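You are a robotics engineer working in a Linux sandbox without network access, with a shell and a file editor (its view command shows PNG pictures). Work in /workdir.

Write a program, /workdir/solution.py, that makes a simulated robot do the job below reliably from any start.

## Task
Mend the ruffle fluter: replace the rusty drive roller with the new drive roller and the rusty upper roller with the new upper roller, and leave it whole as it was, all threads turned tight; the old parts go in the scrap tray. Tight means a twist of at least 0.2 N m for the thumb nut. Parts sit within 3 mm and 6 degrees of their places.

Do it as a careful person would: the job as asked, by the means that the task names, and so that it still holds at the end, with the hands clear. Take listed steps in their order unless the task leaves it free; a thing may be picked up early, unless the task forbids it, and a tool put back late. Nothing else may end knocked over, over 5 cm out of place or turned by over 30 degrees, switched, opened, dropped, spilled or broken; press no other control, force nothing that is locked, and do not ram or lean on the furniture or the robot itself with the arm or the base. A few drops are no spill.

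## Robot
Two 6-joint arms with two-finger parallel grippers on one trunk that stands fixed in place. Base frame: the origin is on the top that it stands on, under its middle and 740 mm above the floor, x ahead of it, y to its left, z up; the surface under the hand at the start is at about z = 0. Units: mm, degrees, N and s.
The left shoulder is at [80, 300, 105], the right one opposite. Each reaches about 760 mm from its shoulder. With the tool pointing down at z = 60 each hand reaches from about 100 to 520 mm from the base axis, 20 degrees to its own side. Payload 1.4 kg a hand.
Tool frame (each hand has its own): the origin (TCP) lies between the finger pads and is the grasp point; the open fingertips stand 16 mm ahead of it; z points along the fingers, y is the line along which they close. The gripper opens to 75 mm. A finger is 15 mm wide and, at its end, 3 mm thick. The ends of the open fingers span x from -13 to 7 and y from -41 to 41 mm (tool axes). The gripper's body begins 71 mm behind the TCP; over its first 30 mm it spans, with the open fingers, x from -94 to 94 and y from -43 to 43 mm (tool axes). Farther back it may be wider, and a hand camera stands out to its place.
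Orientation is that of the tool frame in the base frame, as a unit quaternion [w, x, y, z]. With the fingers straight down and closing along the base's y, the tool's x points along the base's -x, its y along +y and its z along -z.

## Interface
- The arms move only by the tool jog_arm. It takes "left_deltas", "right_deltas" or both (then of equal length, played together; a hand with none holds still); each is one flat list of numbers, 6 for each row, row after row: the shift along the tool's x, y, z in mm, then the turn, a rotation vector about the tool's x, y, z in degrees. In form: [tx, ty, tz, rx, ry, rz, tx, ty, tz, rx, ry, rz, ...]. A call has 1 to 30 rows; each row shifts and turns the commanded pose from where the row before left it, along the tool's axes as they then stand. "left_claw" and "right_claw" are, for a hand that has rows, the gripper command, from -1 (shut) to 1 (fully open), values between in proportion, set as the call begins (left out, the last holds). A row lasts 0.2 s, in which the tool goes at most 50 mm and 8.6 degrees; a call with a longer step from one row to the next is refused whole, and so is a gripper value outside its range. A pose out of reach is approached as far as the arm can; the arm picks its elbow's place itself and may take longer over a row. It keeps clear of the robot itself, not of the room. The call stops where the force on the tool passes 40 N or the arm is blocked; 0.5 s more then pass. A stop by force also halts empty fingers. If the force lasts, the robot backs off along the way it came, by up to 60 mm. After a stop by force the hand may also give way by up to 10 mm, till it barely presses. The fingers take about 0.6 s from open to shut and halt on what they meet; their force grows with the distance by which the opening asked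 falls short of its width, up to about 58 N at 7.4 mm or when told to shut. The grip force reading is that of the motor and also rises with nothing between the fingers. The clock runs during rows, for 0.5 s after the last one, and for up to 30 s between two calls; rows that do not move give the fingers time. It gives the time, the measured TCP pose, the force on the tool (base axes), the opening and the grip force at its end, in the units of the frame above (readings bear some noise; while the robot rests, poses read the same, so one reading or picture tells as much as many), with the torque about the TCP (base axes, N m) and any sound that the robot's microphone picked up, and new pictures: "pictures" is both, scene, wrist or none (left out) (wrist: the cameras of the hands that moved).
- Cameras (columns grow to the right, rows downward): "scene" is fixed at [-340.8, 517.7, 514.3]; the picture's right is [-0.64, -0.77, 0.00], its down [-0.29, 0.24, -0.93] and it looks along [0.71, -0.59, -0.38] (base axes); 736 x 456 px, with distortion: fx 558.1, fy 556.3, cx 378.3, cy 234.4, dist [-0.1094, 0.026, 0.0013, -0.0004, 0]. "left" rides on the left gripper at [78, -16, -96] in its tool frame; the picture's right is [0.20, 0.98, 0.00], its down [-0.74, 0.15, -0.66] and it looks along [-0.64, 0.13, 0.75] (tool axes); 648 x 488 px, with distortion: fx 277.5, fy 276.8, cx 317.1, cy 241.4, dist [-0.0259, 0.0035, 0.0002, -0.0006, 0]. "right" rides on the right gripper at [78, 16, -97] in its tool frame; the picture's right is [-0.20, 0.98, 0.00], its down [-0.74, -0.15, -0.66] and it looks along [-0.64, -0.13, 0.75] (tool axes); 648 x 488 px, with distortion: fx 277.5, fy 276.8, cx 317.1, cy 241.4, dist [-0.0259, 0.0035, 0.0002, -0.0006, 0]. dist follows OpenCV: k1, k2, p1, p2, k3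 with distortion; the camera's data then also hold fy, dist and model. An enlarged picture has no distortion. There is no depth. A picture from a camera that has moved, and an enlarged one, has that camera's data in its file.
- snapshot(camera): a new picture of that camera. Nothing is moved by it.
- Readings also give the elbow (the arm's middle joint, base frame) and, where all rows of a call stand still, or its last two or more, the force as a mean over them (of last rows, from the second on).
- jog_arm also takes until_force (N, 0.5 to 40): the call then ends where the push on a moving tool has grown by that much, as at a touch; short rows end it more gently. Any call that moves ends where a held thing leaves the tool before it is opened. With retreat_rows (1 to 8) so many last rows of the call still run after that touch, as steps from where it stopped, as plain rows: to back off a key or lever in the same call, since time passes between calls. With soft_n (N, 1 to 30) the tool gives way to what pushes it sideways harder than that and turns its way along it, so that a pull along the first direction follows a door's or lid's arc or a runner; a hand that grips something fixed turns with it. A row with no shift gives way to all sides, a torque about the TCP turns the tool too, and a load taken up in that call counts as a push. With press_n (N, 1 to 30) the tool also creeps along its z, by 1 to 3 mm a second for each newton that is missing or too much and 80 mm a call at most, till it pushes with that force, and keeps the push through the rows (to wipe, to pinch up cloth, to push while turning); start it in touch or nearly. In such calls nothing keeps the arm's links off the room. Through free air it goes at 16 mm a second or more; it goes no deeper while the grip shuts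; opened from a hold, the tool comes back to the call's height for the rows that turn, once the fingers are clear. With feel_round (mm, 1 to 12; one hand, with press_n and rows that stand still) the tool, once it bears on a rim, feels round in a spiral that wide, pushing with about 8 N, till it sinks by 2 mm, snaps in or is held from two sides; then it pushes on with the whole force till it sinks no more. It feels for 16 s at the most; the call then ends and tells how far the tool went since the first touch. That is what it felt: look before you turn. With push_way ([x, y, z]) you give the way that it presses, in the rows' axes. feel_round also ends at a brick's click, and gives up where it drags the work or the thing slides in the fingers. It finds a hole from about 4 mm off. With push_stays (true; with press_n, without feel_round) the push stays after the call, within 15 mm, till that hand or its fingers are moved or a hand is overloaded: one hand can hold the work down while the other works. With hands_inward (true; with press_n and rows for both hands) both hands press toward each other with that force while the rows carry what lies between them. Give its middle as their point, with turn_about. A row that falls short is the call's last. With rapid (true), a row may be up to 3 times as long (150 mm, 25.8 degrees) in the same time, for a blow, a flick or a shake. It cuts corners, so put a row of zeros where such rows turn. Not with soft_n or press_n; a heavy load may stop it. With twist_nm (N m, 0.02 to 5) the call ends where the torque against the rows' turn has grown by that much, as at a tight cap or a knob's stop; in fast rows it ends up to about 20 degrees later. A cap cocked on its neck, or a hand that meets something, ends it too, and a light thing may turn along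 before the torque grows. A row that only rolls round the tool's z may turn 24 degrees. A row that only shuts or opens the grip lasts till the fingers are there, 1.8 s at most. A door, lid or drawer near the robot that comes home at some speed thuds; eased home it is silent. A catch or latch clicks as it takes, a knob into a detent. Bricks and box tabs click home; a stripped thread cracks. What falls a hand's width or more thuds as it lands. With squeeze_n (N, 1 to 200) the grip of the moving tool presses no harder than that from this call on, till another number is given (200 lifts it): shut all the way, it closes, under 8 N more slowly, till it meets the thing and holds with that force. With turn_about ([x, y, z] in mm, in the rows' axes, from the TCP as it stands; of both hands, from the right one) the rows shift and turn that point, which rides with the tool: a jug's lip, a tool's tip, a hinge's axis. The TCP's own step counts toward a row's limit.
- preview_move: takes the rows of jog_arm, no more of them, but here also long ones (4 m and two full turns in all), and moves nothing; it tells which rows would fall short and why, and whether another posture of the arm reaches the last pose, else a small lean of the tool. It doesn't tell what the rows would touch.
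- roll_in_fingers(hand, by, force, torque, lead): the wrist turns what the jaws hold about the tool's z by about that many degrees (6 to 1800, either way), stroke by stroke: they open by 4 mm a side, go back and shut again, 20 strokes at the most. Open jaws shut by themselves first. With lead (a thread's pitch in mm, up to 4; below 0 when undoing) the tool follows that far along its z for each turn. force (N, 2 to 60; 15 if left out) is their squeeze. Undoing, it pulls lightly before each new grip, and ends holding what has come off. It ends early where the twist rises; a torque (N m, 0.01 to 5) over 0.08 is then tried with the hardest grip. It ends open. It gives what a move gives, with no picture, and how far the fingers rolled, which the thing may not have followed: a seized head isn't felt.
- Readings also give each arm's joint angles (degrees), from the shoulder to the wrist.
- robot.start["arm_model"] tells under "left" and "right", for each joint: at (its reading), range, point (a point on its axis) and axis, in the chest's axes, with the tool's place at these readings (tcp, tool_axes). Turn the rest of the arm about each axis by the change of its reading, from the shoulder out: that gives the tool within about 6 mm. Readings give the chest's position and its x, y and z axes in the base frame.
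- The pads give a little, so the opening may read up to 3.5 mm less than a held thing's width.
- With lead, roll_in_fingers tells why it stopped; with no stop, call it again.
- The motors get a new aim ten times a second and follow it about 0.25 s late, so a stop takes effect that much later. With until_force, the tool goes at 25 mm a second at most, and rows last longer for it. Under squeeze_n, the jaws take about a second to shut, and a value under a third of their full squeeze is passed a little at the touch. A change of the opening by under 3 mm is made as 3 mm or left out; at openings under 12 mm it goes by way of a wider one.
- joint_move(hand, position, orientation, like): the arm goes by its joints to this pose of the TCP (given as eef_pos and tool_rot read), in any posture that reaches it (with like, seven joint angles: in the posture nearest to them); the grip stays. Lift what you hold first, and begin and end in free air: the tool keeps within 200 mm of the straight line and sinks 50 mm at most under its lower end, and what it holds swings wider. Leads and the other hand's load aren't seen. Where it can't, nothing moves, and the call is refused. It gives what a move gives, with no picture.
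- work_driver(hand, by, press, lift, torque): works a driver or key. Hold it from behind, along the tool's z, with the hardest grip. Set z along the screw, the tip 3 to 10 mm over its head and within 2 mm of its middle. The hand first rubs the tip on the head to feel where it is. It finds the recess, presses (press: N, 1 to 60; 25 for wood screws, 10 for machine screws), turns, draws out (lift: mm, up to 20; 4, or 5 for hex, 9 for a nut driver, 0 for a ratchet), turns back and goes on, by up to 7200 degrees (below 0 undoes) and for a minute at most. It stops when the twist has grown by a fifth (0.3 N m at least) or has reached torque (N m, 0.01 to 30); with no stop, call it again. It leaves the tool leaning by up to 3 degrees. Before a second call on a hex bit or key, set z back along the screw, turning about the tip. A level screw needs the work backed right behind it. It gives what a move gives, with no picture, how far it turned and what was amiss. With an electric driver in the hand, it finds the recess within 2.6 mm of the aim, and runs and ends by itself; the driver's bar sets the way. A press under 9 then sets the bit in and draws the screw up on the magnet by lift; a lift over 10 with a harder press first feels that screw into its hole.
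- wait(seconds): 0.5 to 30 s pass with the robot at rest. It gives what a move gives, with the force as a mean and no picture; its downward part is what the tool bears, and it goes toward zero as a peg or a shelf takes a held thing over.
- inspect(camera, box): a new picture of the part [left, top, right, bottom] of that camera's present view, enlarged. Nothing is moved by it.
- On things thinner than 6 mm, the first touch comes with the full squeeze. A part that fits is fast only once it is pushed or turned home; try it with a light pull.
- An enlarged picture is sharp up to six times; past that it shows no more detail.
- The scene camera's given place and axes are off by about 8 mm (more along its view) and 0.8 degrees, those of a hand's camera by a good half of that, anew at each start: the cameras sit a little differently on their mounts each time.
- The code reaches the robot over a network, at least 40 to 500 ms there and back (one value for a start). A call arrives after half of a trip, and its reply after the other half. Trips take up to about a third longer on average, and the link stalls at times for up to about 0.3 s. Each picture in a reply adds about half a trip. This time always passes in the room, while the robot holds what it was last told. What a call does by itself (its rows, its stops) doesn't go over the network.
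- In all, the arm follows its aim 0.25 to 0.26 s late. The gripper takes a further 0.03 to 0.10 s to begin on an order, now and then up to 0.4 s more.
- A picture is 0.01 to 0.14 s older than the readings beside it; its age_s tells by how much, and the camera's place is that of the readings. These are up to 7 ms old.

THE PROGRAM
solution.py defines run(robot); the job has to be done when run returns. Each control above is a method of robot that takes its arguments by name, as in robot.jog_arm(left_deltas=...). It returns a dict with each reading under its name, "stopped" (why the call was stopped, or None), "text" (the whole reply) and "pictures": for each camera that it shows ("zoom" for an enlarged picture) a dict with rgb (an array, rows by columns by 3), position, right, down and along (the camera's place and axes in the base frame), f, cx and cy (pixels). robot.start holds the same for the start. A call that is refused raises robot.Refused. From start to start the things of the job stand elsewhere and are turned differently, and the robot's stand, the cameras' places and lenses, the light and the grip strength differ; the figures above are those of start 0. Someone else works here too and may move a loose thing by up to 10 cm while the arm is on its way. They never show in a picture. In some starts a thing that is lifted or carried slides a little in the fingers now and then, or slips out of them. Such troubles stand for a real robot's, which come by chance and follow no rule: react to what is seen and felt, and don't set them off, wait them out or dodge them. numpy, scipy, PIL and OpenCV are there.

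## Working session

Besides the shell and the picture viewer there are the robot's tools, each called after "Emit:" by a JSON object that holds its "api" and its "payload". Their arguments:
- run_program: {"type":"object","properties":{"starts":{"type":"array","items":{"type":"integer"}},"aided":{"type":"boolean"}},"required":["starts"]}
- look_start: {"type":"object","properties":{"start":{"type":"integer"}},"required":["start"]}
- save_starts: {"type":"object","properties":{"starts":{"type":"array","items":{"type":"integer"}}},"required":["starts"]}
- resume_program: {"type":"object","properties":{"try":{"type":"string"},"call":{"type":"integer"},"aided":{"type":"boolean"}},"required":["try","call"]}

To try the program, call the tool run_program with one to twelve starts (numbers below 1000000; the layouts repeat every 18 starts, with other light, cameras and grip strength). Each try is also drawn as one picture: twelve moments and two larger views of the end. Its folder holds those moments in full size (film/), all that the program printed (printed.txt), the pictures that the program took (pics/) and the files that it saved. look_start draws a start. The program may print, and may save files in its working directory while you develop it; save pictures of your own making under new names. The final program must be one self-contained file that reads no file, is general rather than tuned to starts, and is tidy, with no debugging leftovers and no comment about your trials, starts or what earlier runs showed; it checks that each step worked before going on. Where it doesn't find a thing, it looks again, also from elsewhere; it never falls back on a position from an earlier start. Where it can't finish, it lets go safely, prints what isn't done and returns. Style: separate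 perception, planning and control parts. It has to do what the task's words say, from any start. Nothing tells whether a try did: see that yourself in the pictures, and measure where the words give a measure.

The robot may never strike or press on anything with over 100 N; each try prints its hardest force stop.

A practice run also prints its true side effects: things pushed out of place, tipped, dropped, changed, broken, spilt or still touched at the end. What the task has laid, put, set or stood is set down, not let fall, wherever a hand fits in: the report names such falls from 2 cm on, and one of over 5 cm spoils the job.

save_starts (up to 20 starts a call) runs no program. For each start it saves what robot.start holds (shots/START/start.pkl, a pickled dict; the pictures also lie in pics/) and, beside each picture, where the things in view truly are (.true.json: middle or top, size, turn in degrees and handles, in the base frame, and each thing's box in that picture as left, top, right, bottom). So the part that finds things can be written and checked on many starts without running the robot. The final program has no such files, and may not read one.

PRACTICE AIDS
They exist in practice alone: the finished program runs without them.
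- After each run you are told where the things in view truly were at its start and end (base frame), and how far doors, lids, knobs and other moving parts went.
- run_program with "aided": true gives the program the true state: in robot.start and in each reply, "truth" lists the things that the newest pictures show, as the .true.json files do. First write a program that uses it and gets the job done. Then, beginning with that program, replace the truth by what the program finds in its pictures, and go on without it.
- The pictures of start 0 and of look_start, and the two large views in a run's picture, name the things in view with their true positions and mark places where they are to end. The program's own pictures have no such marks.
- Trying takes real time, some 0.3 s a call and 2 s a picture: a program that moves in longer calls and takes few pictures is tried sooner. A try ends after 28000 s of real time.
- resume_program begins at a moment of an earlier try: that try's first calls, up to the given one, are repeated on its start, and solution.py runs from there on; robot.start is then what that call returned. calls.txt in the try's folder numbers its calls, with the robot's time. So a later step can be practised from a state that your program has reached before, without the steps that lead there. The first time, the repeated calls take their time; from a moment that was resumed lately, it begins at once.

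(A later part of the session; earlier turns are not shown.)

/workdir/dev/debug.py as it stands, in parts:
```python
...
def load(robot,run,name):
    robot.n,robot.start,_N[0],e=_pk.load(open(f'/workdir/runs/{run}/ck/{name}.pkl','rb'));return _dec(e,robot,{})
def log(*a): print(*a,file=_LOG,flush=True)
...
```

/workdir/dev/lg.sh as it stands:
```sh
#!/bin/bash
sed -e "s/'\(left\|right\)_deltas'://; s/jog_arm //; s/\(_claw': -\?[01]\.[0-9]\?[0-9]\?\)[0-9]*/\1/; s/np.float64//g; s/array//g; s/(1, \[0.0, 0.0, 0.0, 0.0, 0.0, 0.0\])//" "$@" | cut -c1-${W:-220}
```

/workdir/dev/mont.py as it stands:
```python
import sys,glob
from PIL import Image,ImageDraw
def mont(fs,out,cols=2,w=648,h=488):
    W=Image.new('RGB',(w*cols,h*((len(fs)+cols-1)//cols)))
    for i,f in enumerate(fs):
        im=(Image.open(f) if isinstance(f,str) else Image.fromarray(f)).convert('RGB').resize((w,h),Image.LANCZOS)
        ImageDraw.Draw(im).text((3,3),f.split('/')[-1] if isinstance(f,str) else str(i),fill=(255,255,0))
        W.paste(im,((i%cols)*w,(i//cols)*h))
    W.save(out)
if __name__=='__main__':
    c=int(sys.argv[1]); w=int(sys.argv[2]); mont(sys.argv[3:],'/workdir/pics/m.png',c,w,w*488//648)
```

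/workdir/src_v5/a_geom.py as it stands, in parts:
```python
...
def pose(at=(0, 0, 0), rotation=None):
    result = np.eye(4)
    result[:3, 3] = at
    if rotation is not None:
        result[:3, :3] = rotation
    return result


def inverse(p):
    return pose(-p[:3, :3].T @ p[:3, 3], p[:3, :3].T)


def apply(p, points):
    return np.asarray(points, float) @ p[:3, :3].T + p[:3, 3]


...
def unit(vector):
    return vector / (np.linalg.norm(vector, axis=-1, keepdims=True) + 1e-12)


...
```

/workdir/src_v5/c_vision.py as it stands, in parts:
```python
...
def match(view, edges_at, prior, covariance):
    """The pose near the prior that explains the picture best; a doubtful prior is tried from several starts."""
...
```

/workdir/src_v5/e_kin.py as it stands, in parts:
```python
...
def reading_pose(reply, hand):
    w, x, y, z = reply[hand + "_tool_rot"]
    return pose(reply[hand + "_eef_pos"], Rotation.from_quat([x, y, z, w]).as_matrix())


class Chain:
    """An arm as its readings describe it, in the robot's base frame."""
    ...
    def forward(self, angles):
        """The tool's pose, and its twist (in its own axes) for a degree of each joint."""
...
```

```bash
cd /workdir && n=$(grep -n "held up" runs/028_start49/log.txt | head -1 | cut -d: -f1); sed -n "$((n-16)),$((n+26))p" runs/028_start49/log.txt | W=210 dev/lg.sh | grep -v "  fit"
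```

```text
  = sight right thumb nut [-126.3, 100.0, 8.2] [-143.0, 99.4, 5.4, -27.3, 76.9, -28.7]  err[-1.3, -1.0, -2.7] tilt75 
>>>> reach_for right thumb nut ([21.0, -74.0, 95.0, 0.0, 0.0, 0.0])
  = transfer (right,[-5.7, -5.7, 29.0, -35.2, 84.9, 35.2],[-131.6, 88.4, 6.7, -45.8, 59.7, 12.8],False)
>>>>>> withdraw left
  #608 t1324.1 { (21, [30.3, 310.0, 10.9, -10.4, 7.1, -57.2])} -> p[280.1, 402.1, 177.5] F[-3.3, -3.9, -1.2] M[0.03, 0.0, 0.06] op74.5 g0.0  
  #609 t1325.3 {'right_claw': 0.21,  } -> p[261.9, -400.0, 180.6] F[1.9, -0.4, 0.9] M[-0.04, -0.02, 0.01] op43.7 g0.0  
  #610 t1332.5 { (30, [73.2, 481.3, 120.8, -8.0, -5.1, -3.5])} -> p[197.7, 96.4, 67.5] F[1.0, 3.7, 6.5] M[-0.17, -0.47, -0.13] op43.7 g0.0  
  = spot right thumb nut True [-141.1, 101.2, 6.5, -29.1, 75.4, -27.4]  err[0.6, 1.5, -1.5] tilt75 
  #612 t1335.2 { (4, [9.6, -1.6, 44.0, -0.3, 0.8, -3.8])} -> p[201.9, 95.2, 59.1] F[-5.5, -4.8, 18.5] M[0.03, -1.76, -0.85] op44.3 g2.4  
  = spot right thumb nut True [-141.3, 101.1, 6.1, -29.4, 74.8, -27.7]  err[0.4, 1.5, -1.7] tilt75 
  #614 t1337.9 { (4, [7.8, 0.1, 36.1, -0.3, 3.2, -1.2])} -> p[202.0, 94.6, 52.6] F[-12.4, -13.3, 31.3] M[0.04, -3.2, -1.36] op44.6 g4.2  
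  #615 t1339.2 { (3, [10.7, 4.1, 28.3, -0.7, 3.6, -1.0])} -> p[204.1, 85.4, 59.0] F[-0.7, -0.7, 1.9] M[-0.09, -0.07, -0.09] op43.7 g0.1 stopped in row 2 (right hand): the force on the tool passed its limit at 4
!! reach_for the right arm was held up call 615
>> free_hand
  #616 t1340.4 { } -> p[202.9, 92.9, 60.0] F[-1.0, -1.7, 1.1] M[-0.08, 0.0, -0.07] op43.7 g0.0  stops so far: 1, the hardest at 42 N
  #617 t1341.6 {'right_claw': 0.19,  } -> p[202.9, 92.9, 59.9] F[-1.1, -0.9, 0.9] M[-0.11, -0.02, -0.09] op43.7 g0.0  stops so far: 1, the hardest at 42 N
  #618 t1343.4 { (4, [-17.5, 13.0, -60.5, -1.8, 0.0, 0.3])} -> p[203.3, 100.7, 112.6] F[-0.7, -1.2, -2.7] M[0.09, -0.1, -0.03] op43.7 g0.1  stops so far: 1, the hardest at 42 N
>> screw_on right thumb nut
>>> pick right thumb nut ([21.0, -74.0, 95.0, 0.0, 0.0, 0.0])
>>>> reach_for right thumb nut ([21.0, -74.0, 95.0, 0.0, 0.0, 0.0])
  = transfer (right,[-5.5, -5.5, 31.1, -41.0, 98.9, 31.4],[-131.6, 88.4, 6.7, -45.8, 59.7, 12.8],False)
  #619 t1364.0 {'right_claw': 0.21,  } -> p[203.7, 101.5, 113.8] F[0.0, -0.3, -1.3] M[0.07, -0.09, -0.03] op43.7 g0.0  stops so far: 1, the hardest at 42 N
  #620 t1366.3 { (4, [11.7, -7.4, 54.8, 1.3, 21.3, -1.7])} -> p[192.4, 98.0, 92.9] F[-6.9, -6.4, 9.4] M[-0.22, -1.22, -0.27] op46.7 g0.0  stops so far: 1, the hardest at 42 N
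  = spot right thumb nut True [-142.0, 101.3, 4.5, -28.7, 72.2, -27.9]  err[-0.5, 1.8, -2.6] tilt75 
  #622 t1369.5 { (7, [-7.9, -5.2, 74.3, 1.6, -3.3, 0.2])} -> p[197.1, 99.8, 74.3] F[-8.5, -6.0, 35.1] M[-0.7, -3.2, -0.9] op46.7 g1.3  stops so far: 1, the hardest at 42 N
  = spot right thumb nut True [-141.7, 100.1, 0.2, -28.2, 69.8, -28.4]  err[-0.4, 0.7, -6.2] tilt75 
  #624 t1371.8 { (6, [-0.5, -9.0, 56.1, 1.1, 1.9, -0.8])} -> p[196.3, 93.4, 83.3] F[-0.7, -0.9, 1.8] M[-0.13, -0.04, -0.06] op46.7 g0.0 stopped in row 2 (right hand): the force on the tool passed its limit at 4
!! reach_for the right arm was held up call 624
>> free_hand
  #625 t1373.0 { } -> p[198.0, 98.3, 83.6] F[-1.1, 0.6, 2.7] M[-0.11, -0.08, -0.02] op46.7 g0.1  stops so far: 2, the hardest at 42 N
  #626 t1374.2 {'right_claw': 0.24,  } -> p[198.0, 98.3, 83.5] F[-0.6, -1.6, 3.2] M[-0.14, -0.04, -0.08] op46.7 g0.1  stops so far: 2, the hardest at 42 N
  #627 t1376.4 { (5, [-5.5, 10.8, -56.6, -0.3, -0.2, -0.0])} -> p[200.9, 101.1, 131.4] F[-5.2, -9.9, -4.8] M[0.06, -0.11, -0.03] op46.7 g0.1  stops so far: 2, the hardest at 42 N
>> screw_on right thumb nut
>>> pick right thumb nut ([21.0, -74.0, 95.0, 0.0, 0.0, 0.0])
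>>>> reach_for right thumb nut ([21.0, -74.0, 95.0, 0.0, 0.0, 0.0])
  = transfer (right,[-5.5, -5.5, 31.1, -41.0, 98.9, 31.4],[-131.6, 88.4, 6.7, -45.8, 59.7, 12.8],False)
  #628 t1396.5 {'right_claw': 0.21,  } -> p[202.1, 101.9, 131.8] F[-2.6, -3.0, -1.0] M[-0.01, -0.1, -0.05] op46.7 g0.2  stops so far: 2, the hardest at 42 N
```

```bash
cd /workdir/dev; python3 - <<'E'
from lib import *
st=pickle.load(open('/workdir/runs/028_start49/ck/11.pkl','rb'))[1]
ch=Chain(st,'right');print(ch.low,ch.high);print(ch.points.round(0),ch.axes.round(2))
for e in (2,10,15,20,30,140,150,155,160,165,170,175):
    a=ch.rest.copy();a[2]=e;T,J=ch.forward(a)
    c2=Chain(st,'right');c2.tool=pose(ch.points[3]);print(e,np.linalg.norm(c2.forward(a)[0][:3,3]-ch.points[1]).round(1),end='; ')
print()
for n in (612,614,620,622):
    name,kw,o=pickle.load(open(f'/workdir/runs/028_start49/rec/{n:04d}.pkl','rb'))
    T=reading_pose(o,'right');F=np.array(o['right_contact_force']);M=np.array(o['right_ft_torque'])*1000
    r=np.cross(F,M)/(F@F);d=unit(F)
    print(n,o['right_joint angles'],'line in tool',(T[:3,:3].T@r).round(0),(T[:3,:3].T@d).round(2),'nut top',apply(inverse(T),(289,74,129)).round(0),'toolz',T[:3,2].round(2),'toolx',T[:3,0].round(2))
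E
grep -n "thumb nut\|fluter" /workdir/runs/028_start49/printed.txt | head -5
```

```text
[-148.  -88.    2.  -88.    2. -118.] [173. 118. 175.  88. 178. 118.]
[[  60. -300.   64.]
 [  80. -300.  105.]
 [ 196. -299.  342.]
 [ 448. -296.  360.]
 [ 485. -296.  285.]
 [ 445. -296.  250.]] [[ 0.    0.    1.  ]
 [-0.01  1.    0.  ]
 [-0.01  1.    0.  ]
 [-0.01  1.    0.  ]
 [-1.   -0.01  0.03]
 [-0.03  0.01 -1.  ]]
2 513.6; 10 516.0; 15 516.2; 20 515.5; 30 511.1; 140 233.6; 150 192.7; 155 171.6; 160 150.3; 165 128.7; 170 106.9; 175 84.9; 
612 [68.6, 26.6, 0.0, 85.9, 55.4, 99.3, 63.5] line in tool [-95. -15.  -4.] [ 0.06 -0.11 -0.99] nut top [-100.  -20.  -51.] toolz [ 0.23  0.13 -0.97] toolx [-0.97 -0.06 -0.23]
614 [68.8, 26.9, 0.0, 87.1, 53.9, 99.7, 62.8] line in tool [-94. -17. -10.] [ 0.15 -0.23 -0.96] nut top [-101.  -21.  -56.] toolz [ 0.23  0.13 -0.96] toolx [-0.97 -0.07 -0.24]
620 [63.3, 35.0, 0.0, 67.5, 73.5, 81.4, 55.7] line in tool [-67. -26. -50.] [ 0.64 -0.31 -0.71] nut top [-89. -31. -49.] toolz [-0.1   0.13 -0.99] toolx [-0.99 -0.14  0.08]
622 [65.1, 32.7, 0.0, 74.0, 66.3, 87.7, 58.1] line in tool [-85. -33. -19.] [ 0.22 -0.01 -0.97] nut top [-90. -30. -56.] toolz [ 0.01  0.13 -0.99] toolx [-0.99 -0.12 -0.03]
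1:Stopped: the right arm was held up. Not done: screw on the right thumb nut; check the work.
```

```bash
cd /workdir; python3 dev/mont.py 2 740 runs/028_start49/film/{08,09,10,11}_*.png; ls runs/028_start49/film
```

```text
00_0s.png
01_51s.png
02_96s.png
03_168s.png
04_268s.png
05_372s.png
06_575s.png
07_749s.png
08_923s.png
09_1140s.png
10_1332s.png
11_1575s.png
```

View /workdir/pics/m.png

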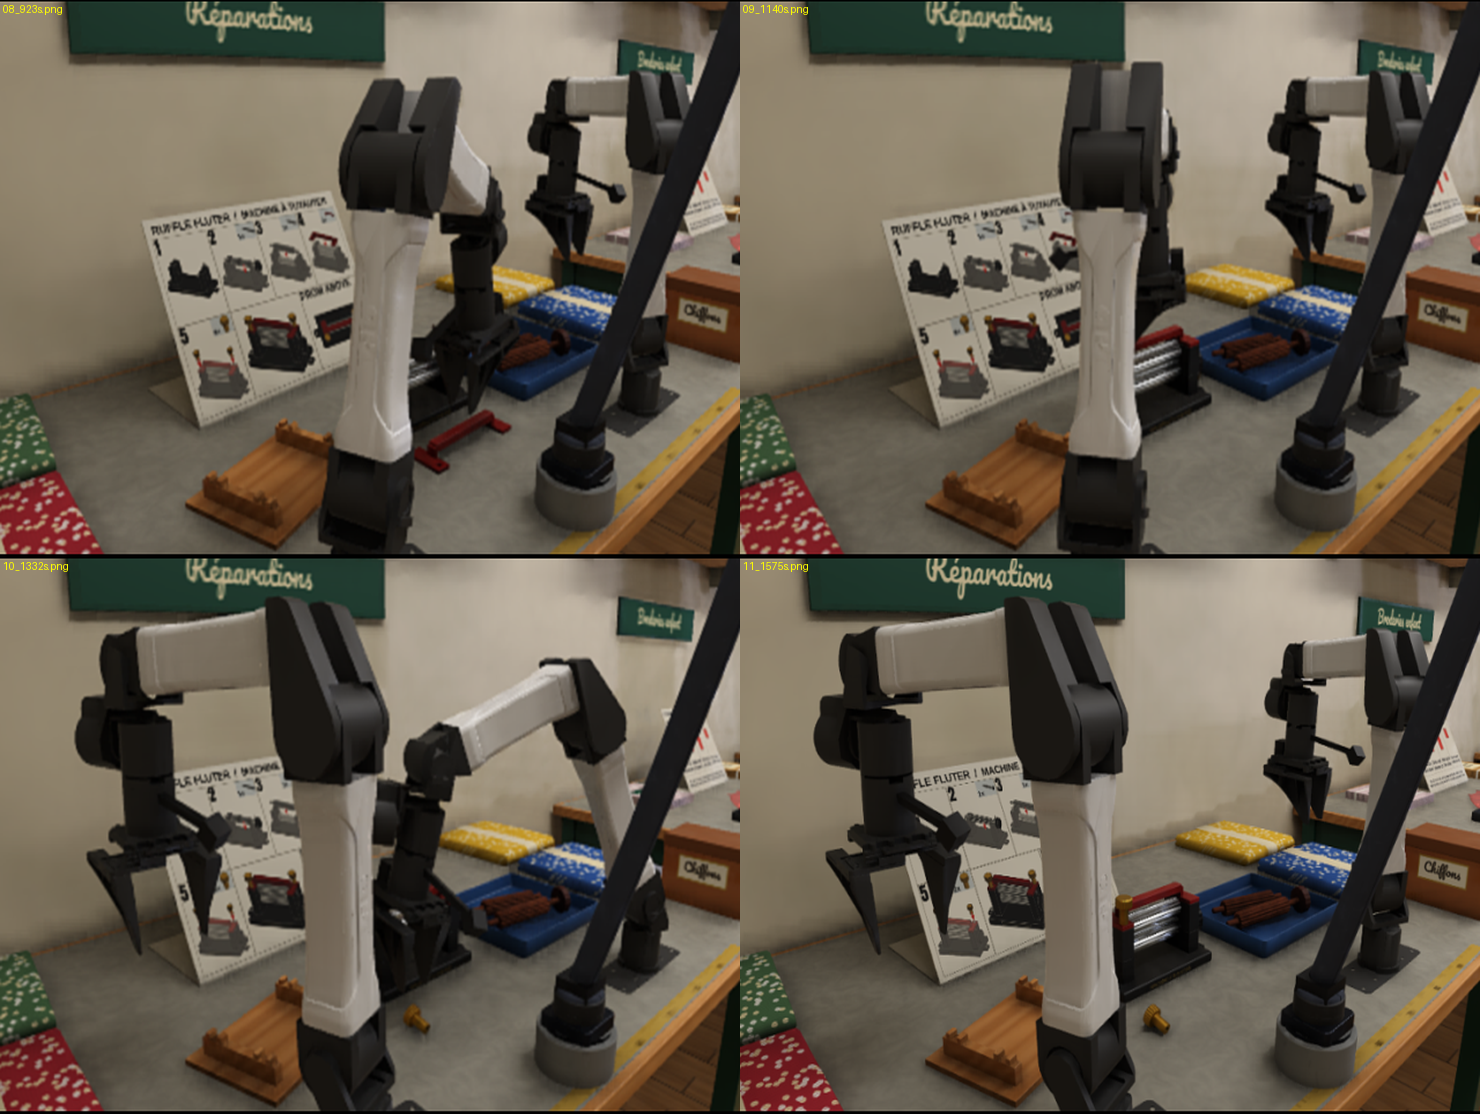

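```bash
cd /workdir && n=$(grep -n "INJECT" runs/028_start64/log.txt | tail -1 | cut -d: -f1); sed -n "$n,\$p" runs/028_start64/log.txt | grep "^!!\|= transfer\|= sight\|would meet\|out of reach\|= spot" | W=250 dev/lg.sh | sed 's/F\[.*g[0-9.]* //' | head -50
```

```text
!! INJECT drop 1 12 12
!! hover a part slipped from the left hand call 418
  = sight yoke [-9.1, -3.4, 101.4] [-9.0, -3.4, 89.2, 0.0, -0.0, -8.1]  err[1.0, -1.4, -2.8] tilt2 
  = transfer (left,[0.0, 0.5, 24.5, 124.7, 124.7, -5.4],[0.0, 0.0, 89.0, 0.0, -0.0, -0.0],True)
  = spot yoke True [-11.1, -3.2, 89.2, 0.0, 0.0, -7.0]  err[-1.1, -1.2, -2.8] tilt2 
  = spot yoke True [-11.0, -4.2, 89.3, 0.1, 0.1, -7.4]  err[-1.0, -2.2, -2.7] tilt2 
  = spot yoke True [0.3, -0.1, 89.0, -0.3, -0.5, 0.1]  err[0.1, -0.1, -0.0] tilt0 
  = transfer (left,[-5.4, 0.0, 34.9, -0.0, 138.0, -0.0],[-120.0, 100.0, 0.0, 0.0, 0.0, -30.0],False)
  = spot left thumb nut True [-177.2, 100.4, 6.7, -107.4, 4.2, 139.9]  err[3.4, -4.3, 0.1] tilt75 
  = spot left thumb nut True [-178.2, 101.2, 6.7, -107.4, 4.1, 140.0]  err[2.4, -3.6, 0.1] tilt75 
  = spot left thumb nut True [-122.0, 97.0, -0.0, 0.0, -0.0, -30.0]  err[1.0, -1.0, -0.0] tilt0 
  = sight left thumb nut [-123.4, 97.3, 17.0] [-123.4, 97.3, -0.0, 0.0, -0.0, -30.0]  err[-0.4, -0.7, -0.0] tilt0 
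  = transfer (left,[-0.1, 0.1, 40.5, 45.8, 171.1, -1.2],[-21.0, 74.0, 95.0, 0.0, 0.0, -15.0],True)
  = spot left thumb nut True [-121.7, 98.4, -0.0, 0.0, -0.0, -30.0]  err[1.3, 0.4, -0.0] tilt0 
  = spot left thumb nut True [-122.3, 98.0, -0.0, 0.0, -0.0, -30.0]  err[0.7, 0.0, -0.0] tilt0 
  = spot left thumb nut True [-21.0, 74.0, 99.0, 0.0, 0.0, -15.1]  err[-0.0, -0.0, -1.0] tilt0 
  = spot left thumb nut True [-21.1, 74.0, 96.8, 0.0, 0.0, -15.1]  err[-0.1, -0.0, -1.2] tilt0 
  = spot left thumb nut True [-21.1, 74.0, 94.8, 0.1, 0.0, -15.1]  err[-0.1, -0.0, -1.2] tilt0 
  = spot left thumb nut True [-21.1, 74.0, 94.5, 0.1, 0.0, -15.1]  err[-0.1, -0.0, -0.5] tilt0 
  = spot left thumb nut True [-21.1, 73.8, 94.6, 0.1, -0.1, -15.1]  err[-0.2, -0.2, -0.4] tilt0 
  = transfer (left,[-6.9, 0.0, 33.0, -155.9, -0.0, -90.0],[-110.0, -116.4, 6.7, -58.1, 58.1, 75.7],False)
  = spot right thumb nut True [-197.4, -181.1, 6.7, -90.8, 29.1, 118.3]  err[4.2, -6.5, 0.1] tilt75 
  = spot right thumb nut True [-196.0, -180.5, 6.7, -90.8, 29.2, 118.3]  err[5.7, -6.0, 0.1] tilt75 
!! reach_for the left hand does not get to the right thumb nut call 608
  = transfer (left,[-8.0, -0.0, 29.0, 127.3, -0.0, 127.3],[-131.6, 88.4, 6.7, -29.4, 70.9, 38.3],False)
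  = spot right thumb nut True [-205.3, -176.9, 6.7, -91.3, 28.6, 118.9]  err[-3.8, -2.5, 0.1] tilt75 
  #615 t1156.8 { (5, [3.5, -4.3, 53.5, -1.9, 3.3, -1.1])} -> p[41.0, -126.3, 43.7]  left hand out of reach, approached as far as the arm can: row 3 (row 3: the arm would meet the robot's body; short 
!! reach_for the left arm was held up call 615
  = transfer (left,[-4.0, -0.0, 35.9, 173.9, -0.0, 46.6],[-120.0, 100.0, 0.0, 0.0, 0.0, 105.0],False)
  #620 t1184.7 { (18, [109.2, -17.6, -0.5, -6.1, -54.5, 7.9])} -> p[19.3, -118.5, 182.3]  left hand out of reach, approached as far as the arm can: row 13 (row 13: the arm would meet the robot's bod
!! reach_for the left arm was held up call 620
  = transfer (left,[-4.0, -0.0, 35.9, 173.9, -0.0, 46.6],[-120.0, 100.0, 0.0, 0.0, 0.0, 120.0],False)
  #625 t1209.0 { (6, [83.3, 0.7, 82.4, -0.6, -0.5, 0.1])} -> p[18.5, -119.3, 183.7]  left hand out of reach, approached as far as the arm can: row 1 (row 1: the arm would meet the robot's body; short
!! reach_for the left arm was held up call 625
  = transfer (left,[-4.0, -0.0, 35.9, 173.9, -0.0, 46.6],[-120.0, 100.0, 0.0, 0.0, 0.0, 120.0],False)
  #630 t1233.6 { (6, [85.7, 2.8, 84.9, -1.0, 0.1, 1.3])} -> p[17.8, -119.1, 182.9]  left hand out of reach, approached as far as the arm can: row 1 (row 1: the arm would meet the robot's body; short 
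!! reach_for the left arm was held up call 630
  = transfer (left,[-4.0, -0.0, 35.9, 173.9, -0.0, 46.6],[-120.0, 100.0, 0.0, 0.0, 0.0, 120.0],False)
  #635 t1257.1 { (6, [82.6, -0.3, 84.2, -0.5, -0.1, 0.5])} -> p[18.1, -117.3, 180.9]  left hand out of reach, approached as far as the arm can: row 1 (row 1: the arm would meet the robot's body; shor
!! reach_for the left arm was held up call 635
  = transfer (left,[-4.0, -0.0, 35.9, 173.9, -0.0, 46.6],[-120.0, 100.0, 0.0, 0.0, 0.0, 120.0],False)
  #640 t1280.2 { (6, [80.5, -2.1, 83.1, 0.0, 0.0, -0.0])} -> p[19.1, -116.0, 182.1]  left hand out of reach, approached as far as the arm can: row 1 (row 1: the arm would meet the robot's body; shor
!! reach_for the left arm was held up call 640
  = transfer (left,[-4.0, -0.0, 35.9, 173.9, -0.0, 46.6],[-120.0, 100.0, 0.0, 0.0, 0.0, 120.0],False)
  #645 t1304.3 { (6, [83.0, -2.4, 84.7, 0.1, 0.1, 0.1])} -> p[17.7, -120.0, 174.6]  left hand out of reach, approached as far as the arm can: row 1 (row 1: the arm would meet the robot's body; short b
!! reach_for the left arm was held up call 645
```

```bash
cd /workdir && n=$(grep -n "thud" runs/028_start53/log.txt | tail -1 | cut -d: -f1); sed -n "$((n-26)),$((n+3))p" runs/028_start53/log.txt | W=190 dev/lg.sh; grep -h "= seat .*nut" runs/02[4-8]_*/log.txt | sed 's/.*None \[\([^]]*\)\].*err\[\([^]]*\)\].*/\1, \2/' | awk -F', ' '{printf "%.0f\n", $3-$9}' | sort -n | uniq -c
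```

```text
  #592 t984.3 { (1, [-1.8, -0.1, -1.4, -0.0, -0.5, -0.0])} -> p[156.6, -134.8, 40.4] F[2.4, 0.6, -0.1] M[-0.02, 0.04, 0.02] op45.6 g0.1  
  #593 t985.4 {'right_claw': -1.0,  } -> p[156.3, -134.4, 40.6] F[0.5, -0.2, 0.2] M[-0.03, 0.05, 0.01] op24.7 g50.3  
>>>> lift right right thumb nut
  #594 t986.4 { (2, [-1.0, 0.3, -20.1, -0.0, 0.2, 0.0])} -> p[155.3, -135.9, 56.9] F[-1.2, -1.5, -4.2] M[0.09, -0.04, -0.02] op24.6 g50.4  
>>> seat right right thumb nut [21.0, -74.0, 101.0, -0.0, -0.0, -0.0]
>>>> hover right right thumb nut [21.0, -74.0, 134.0, -0.0, -0.0, -0.0]
  #595 t989.9 { (14, [-167.6, -101.3, -89.2, 1.8, 1.6, 14.5])} -> p[329.0, -66.9, 177.3] F[1.5, 2.4, 3.0] M[0.0, -0.03, -0.04] op24.6 g50.0  
  fit210 score 1.00 n39 f729 d[ 1.9  1.6  0.3  1.1 -1.2  0. ] sd[0.5 0.4 0.9 0.8 0.8 0.6] 0.1s
  = gauge right thumb nut True [22.8, -71.0, 135.5, 0.9, -1.5, 0.4]  err[2.4, 0.7, -2.5] tilt0 grip [1.0, -0.2, 40.3, 67.3, -162.5, -2.7]
  #597 t991.2 { (2, [0.2, -1.7, 18.9, -0.1, 0.7, 0.6])} -> p[330.5, -69.3, 157.7] F[1.0, 1.5, 2.4] M[-0.08, 0.05, -0.03] op24.6 g49.9  
  fit211 score 0.67 n742 f278 d[ 1.3  1.1  0.   0.1 -0.1 -0.2] sd[0.1 0.1 0.2 0.1 0.1 0.1] 2.3s
  fit212 score 1.00 n38 f738 d[ 0.1  0.  -0.2 -0.1  0.1 -0. ] sd[0.6 0.5 0.9 0.9 0.9 0.6] 0.1s
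  = gauge right thumb nut True [22.3, -75.1, 116.7, -0.4, 0.1, 0.2]  err[1.4, -0.0, -1.3] tilt1 grip [1.0, -0.3, 40.5, 67.3, -162.4, -2.8]
  #600 t994.1 { (1, [0.6, 4.2, -0.7, -0.0, -1.1, 0.3])} -> p[328.9, -69.1, 148.5] F[-0.7, 1.5, -1.1] M[-0.06, -0.03, 0.0] op24.6 g49.9  
  #601 t994.9 { (1, [-0.9, 0.5, -3.7, 0.0, -0.7, -0.3])} -> p[328.1, -67.6, 152.3] F[0.9, -0.1, -2.2] M[-0.02, -0.03, 0.03] op24.6 g50.3  
>>>> lower_in right right thumb nut [21.0, -74.0, 101.0, -0.0, -0.0, -0.0]
>>>>> lower right right thumb nut [21.0, -74.0, 101.0, -0.0, -0.0, -0.0]
  #602 t996.1 { (3, [1.9, -3.0, 12.5, 0.0, 0.4, -0.4])} -> p[327.0, -69.2, 146.7] F[5.0, 3.4, 6.2] M[-0.06, 0.04, -0.02] op24.6 g50.4  
  #603 t997.3 { (3, [0.9, -0.7, 13.3, -0.1, 1.3, 0.1])} -> p[327.4, -70.0, 146.1] F[2.8, 2.7, 10.9] M[-0.04, 0.07, -0.02] op24.6 g49.7  
  fit213 score 0.69 n700 f278 d[-0.2  0.3 -0.2  0.  -0.1 -0. ] sd[0.1 0.1 0.2 0.1 0.1 0. ] 4.5s
  fit214 score 0.92 n38 f738 d[-0.3 -0.3  0.2 -0.4  0.4  0. ] sd[0.7 0.5 0.9 0.9 0.9 0.6] 0.2s
  = gauge right thumb nut True [19.9, -76.6, 105.4, -0.2, 0.0, -0.1]  err[0.9, -0.5, -1.6] tilt1 grip [1.4, -0.2, 40.3, 67.1, -161.9, -3.1]
  = seat right thumb nut None [22.3, -74.9, 101.0, -0.2, 0.0, -0.1]  err[3.3, 1.2, -6.0] tilt1 grip [-1.1, -0.7, 44.9, 67.1, -161.9, -3.1]
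>>> screw_down right right thumb nut [-0.5, -0.5, 40.5, -66.7, 161.1, 3.5]
  #606 t1002.2 {'rapid': True, 'twist_nm': 0.2,  (7, [6.8, 3.8, -14.3, 9.2, -1.1, 90.7])} -> p[325.6, -64.8, 147.7] F[1.6, 1.5, 2.0] M[0.07, -0.03, 0.08] op24.6 g50.0  
>>>> regrip right right thumb nut [20.5, -74.5, 135.5, -66.6, 161.2, 3.5] -90.0 90 False
  #607 t1003.8 {'right_claw': 0.60,  } -> p[325.6, -64.2, 147.9] F[0.7, 0.7, 1.8] M[0.03, 0.04, -0.04] op59.6 g0.1  heard: thud
  #608 t1007.1 {'rapid': True,  (13, [4.7, 13.6, 0.6, -20.1, 0.5, -180.4])} -> p[327.8, -66.3, 141.8] F[3.9, 3.1, 1.7] M[0.02, -0.08, -0.03] op59.6 g0.0  
  #609 t1008.3 {'right_claw': -1.0,  } -> p[325.2, -67.7, 141.0] F[1.0, 1.1, -0.5] M[-0.01, -0.05, -0.05] op0.0 g39.1  
!! check_held the right thumb nut is not in the hand call 609
     58 101
      1 105
      2 107
```

```bash
cd /workdir/dev; cat > t37.py <<'E'
import glob,re,numpy as np
R=[]
for f in sorted(glob.glob('/workdir/runs/02[3-8]_*/log.txt')):
    on=None
    for l in open(f):
        m=re.match(r'>+ lower_in \w+ \w+ thumb nut \[(.*?)\]',l)
        if m: on=np.array(eval(m[1])[:3]);continue
        m=re.match(r'  = gauge .*nut True \[(.*?)\] +err\[(.*?)\]',l)
        if m and on is not None:
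            p=np.array(eval(m[1])[:3]);e=np.array(eval(m[2]));t=p-e
            R.append((round(t[2]),round(p[2],1),np.linalg.norm((p-on)[:2]).round(1),np.linalg.norm((t-on)[:2]).round(1),f[14:25]));on=None
R.sort()
a=np.array([r[1] for r in R if r[0]<=102]);print(len(a),np.percentile(a,[0,5,25,50,75,95,100]))
for r in R:
    if r[0]>102 or r[1]>102.5: print(*r)
E
python3 t37.py
```

```text
34 [ 99.8    99.93  100.525 100.95  101.275 101.835 102.   ]
105 104.8 1.2 0.4 027_start39
107 105.4 2.8 2.9 028_start53
107 105.6 2.6 2.5 028_start51
107 106.4 1.6 2.3 027_start36
107 106.6 1.4 1.3 027_start37
107 106.6 1.6 1.1 027_start39
107 106.7 2.0 3.0 027_start43
107 106.8 2.1 2.4 028_start55
107 106.9 1.1 1.7 027_start42
107 107.0 1.7 1.8 028_start53
107 107.2 1.1 2.2 028_start51
107 107.3 1.1 1.6 028_start49
107 107.3 5.2 4.1 027_start34
107 107.4 1.8 2.2 028_start59
107 107.8 2.0 2.5 028_start50
107 108.0 2.5 3.4 027_start34
107 108.4 1.0 1.6 027_start43
```

```bash
cd /workdir; ls shots | head -30 | tr '\n' ' '; python3 - <<'E'
import json,glob
seen=set()
for s in range(18):
    for f in glob.glob(f'shots/{s}/**/*scene*.true.json',recursive=True):
        T=json.load(open(f));T=T if isinstance(T,list) else T.get('things',T)
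        fl=[t for t in T if t['name']=='ruffle fluter' or t['name'].startswith('fluter frame') or t['name']=='fluter']
        for t in T:
            if 'leaf' in t['name']: print(s,{k:v for k,v in t.items() if k not in('box','name')},[x.get('centre') for x in fl])
        if s==0: print([t['name'] for t in T])
E
```

```text
0 1 10 11 12 13 14 15 16 17 2 3 4 5 6 7 8 9 0 {'centre': [579.0, -70.0, 133.0], 'size': [420.0, 193.0, 265.0], 'yaw': -83.0, 'tilt': 0, 'foot_top_z': [0.0, 265.0]} []
['new drive roller', 'new upper roller', 'fluter yoke', 'thumb nut', 'thumb nut', 'rusty drive roller', 'rusty upper roller', 'scrap tray', 'scrap tray', 'roller cradle', 'fabric remnant', 'leaflet', 'fabric remnant', 'notions box', 'fabric remnant']
1 {'centre': [611.0, -85.0, 133.0], 'size': [420.0, 193.0, 265.0], 'yaw': -101.0, 'tilt': 0, 'foot_top_z': [0.0, 265.0]} []
2 {'centre': [593.0, -181.0, 133.0], 'size': [420.0, 193.0, 265.0], 'yaw': -97.0, 'tilt': 0, 'foot_top_z': [0.0, 265.0]} []
3 {'centre': [507.0, 78.0, 133.0], 'size': [420.0, 193.0, 265.0], 'yaw': -89.0, 'tilt': 0, 'foot_top_z': [0.0, 265.0]} []
4 {'centre': [616.0, -63.0, 133.0], 'size': [420.0, 193.0, 265.0], 'yaw': -83.0, 'tilt': 0, 'foot_top_z': [0.0, 265.0]} []
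5 {'centre': [573.0, -31.0, 133.0], 'size': [420.0, 193.0, 265.0], 'yaw': -104.0, 'tilt': 0, 'foot_top_z': [0.0, 265.0]} []
6 {'centre': [559.0, 47.0, 133.0], 'size': [420.0, 193.0, 265.0], 'yaw': -95.0, 'tilt': 0, 'foot_top_z': [0.0, 265.0]} []
7 {'centre': [539.0, 108.0, 133.0], 'size': [420.0, 193.0, 265.0], 'yaw': -91.0, 'tilt': 0, 'foot_top_z': [0.0, 265.0]} []
8 {'centre': [591.0, -121.0, 133.0], 'size': [420.0, 193.0, 265.0], 'yaw': -103.0, 'tilt': 0, 'foot_top_z': [0.0, 265.0]} []
9 {'centre': [567.0, 99.0, 133.0], 'size': [420.0, 193.0, 265.0], 'yaw': -79.0, 'tilt': 0, 'foot_top_z': [0.0, 265.0]} []
10 {'centre': [551.0, 125.0, 133.0], 'size': [420.0, 193.0, 265.0], 'yaw': -95.0, 'tilt': 0, 'foot_top_z': [0.0, 265.0]} []
11 {'centre': [623.0, -44.0, 133.0], 'size': [420.0, 193.0, 265.0], 'yaw': -103.0, 'tilt': 0, 'foot_top_z': [0.0, 265.0]} []
12 {'centre': [576.0, 114.0, 133.0], 'size': [420.0, 193.0, 265.0], 'yaw': -95.0, 'tilt': 0, 'foot_top_z': [0.0, 265.0]} []
13 {'centre': [605.0, 92.0, 133.0], 'size': [420.0, 193.0, 265.0], 'yaw': -84.0, 'tilt': 0, 'foot_top_z': [0.0, 265.0]} []
14 {'centre': [601.0, 17.0, 133.0], 'size': [420.0, 193.0, 265.0], 'yaw': -100.0, 'tilt': 0, 'foot_top_z': [0.0, 265.0]} []
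15 {'centre': [584.0, -74.0, 133.0], 'size': [420.0, 193.0, 265.0], 'yaw': -75.0, 'tilt': 0, 'foot_top_z': [0.0, 265.0]} []
16 {'centre': [538.0, 2.0, 133.0], 'size': [420.0, 193.0, 265.0], 'yaw': -87.0, 'tilt': 0, 'foot_top_z': [0.0, 265.0]} []
17 {'centre': [586.0, 23.0, 133.0], 'size': [420.0, 193.0, 265.0], 'yaw': -85.0, 'tilt': 0, 'foot_top_z': [0.0, 265.0]} []
```

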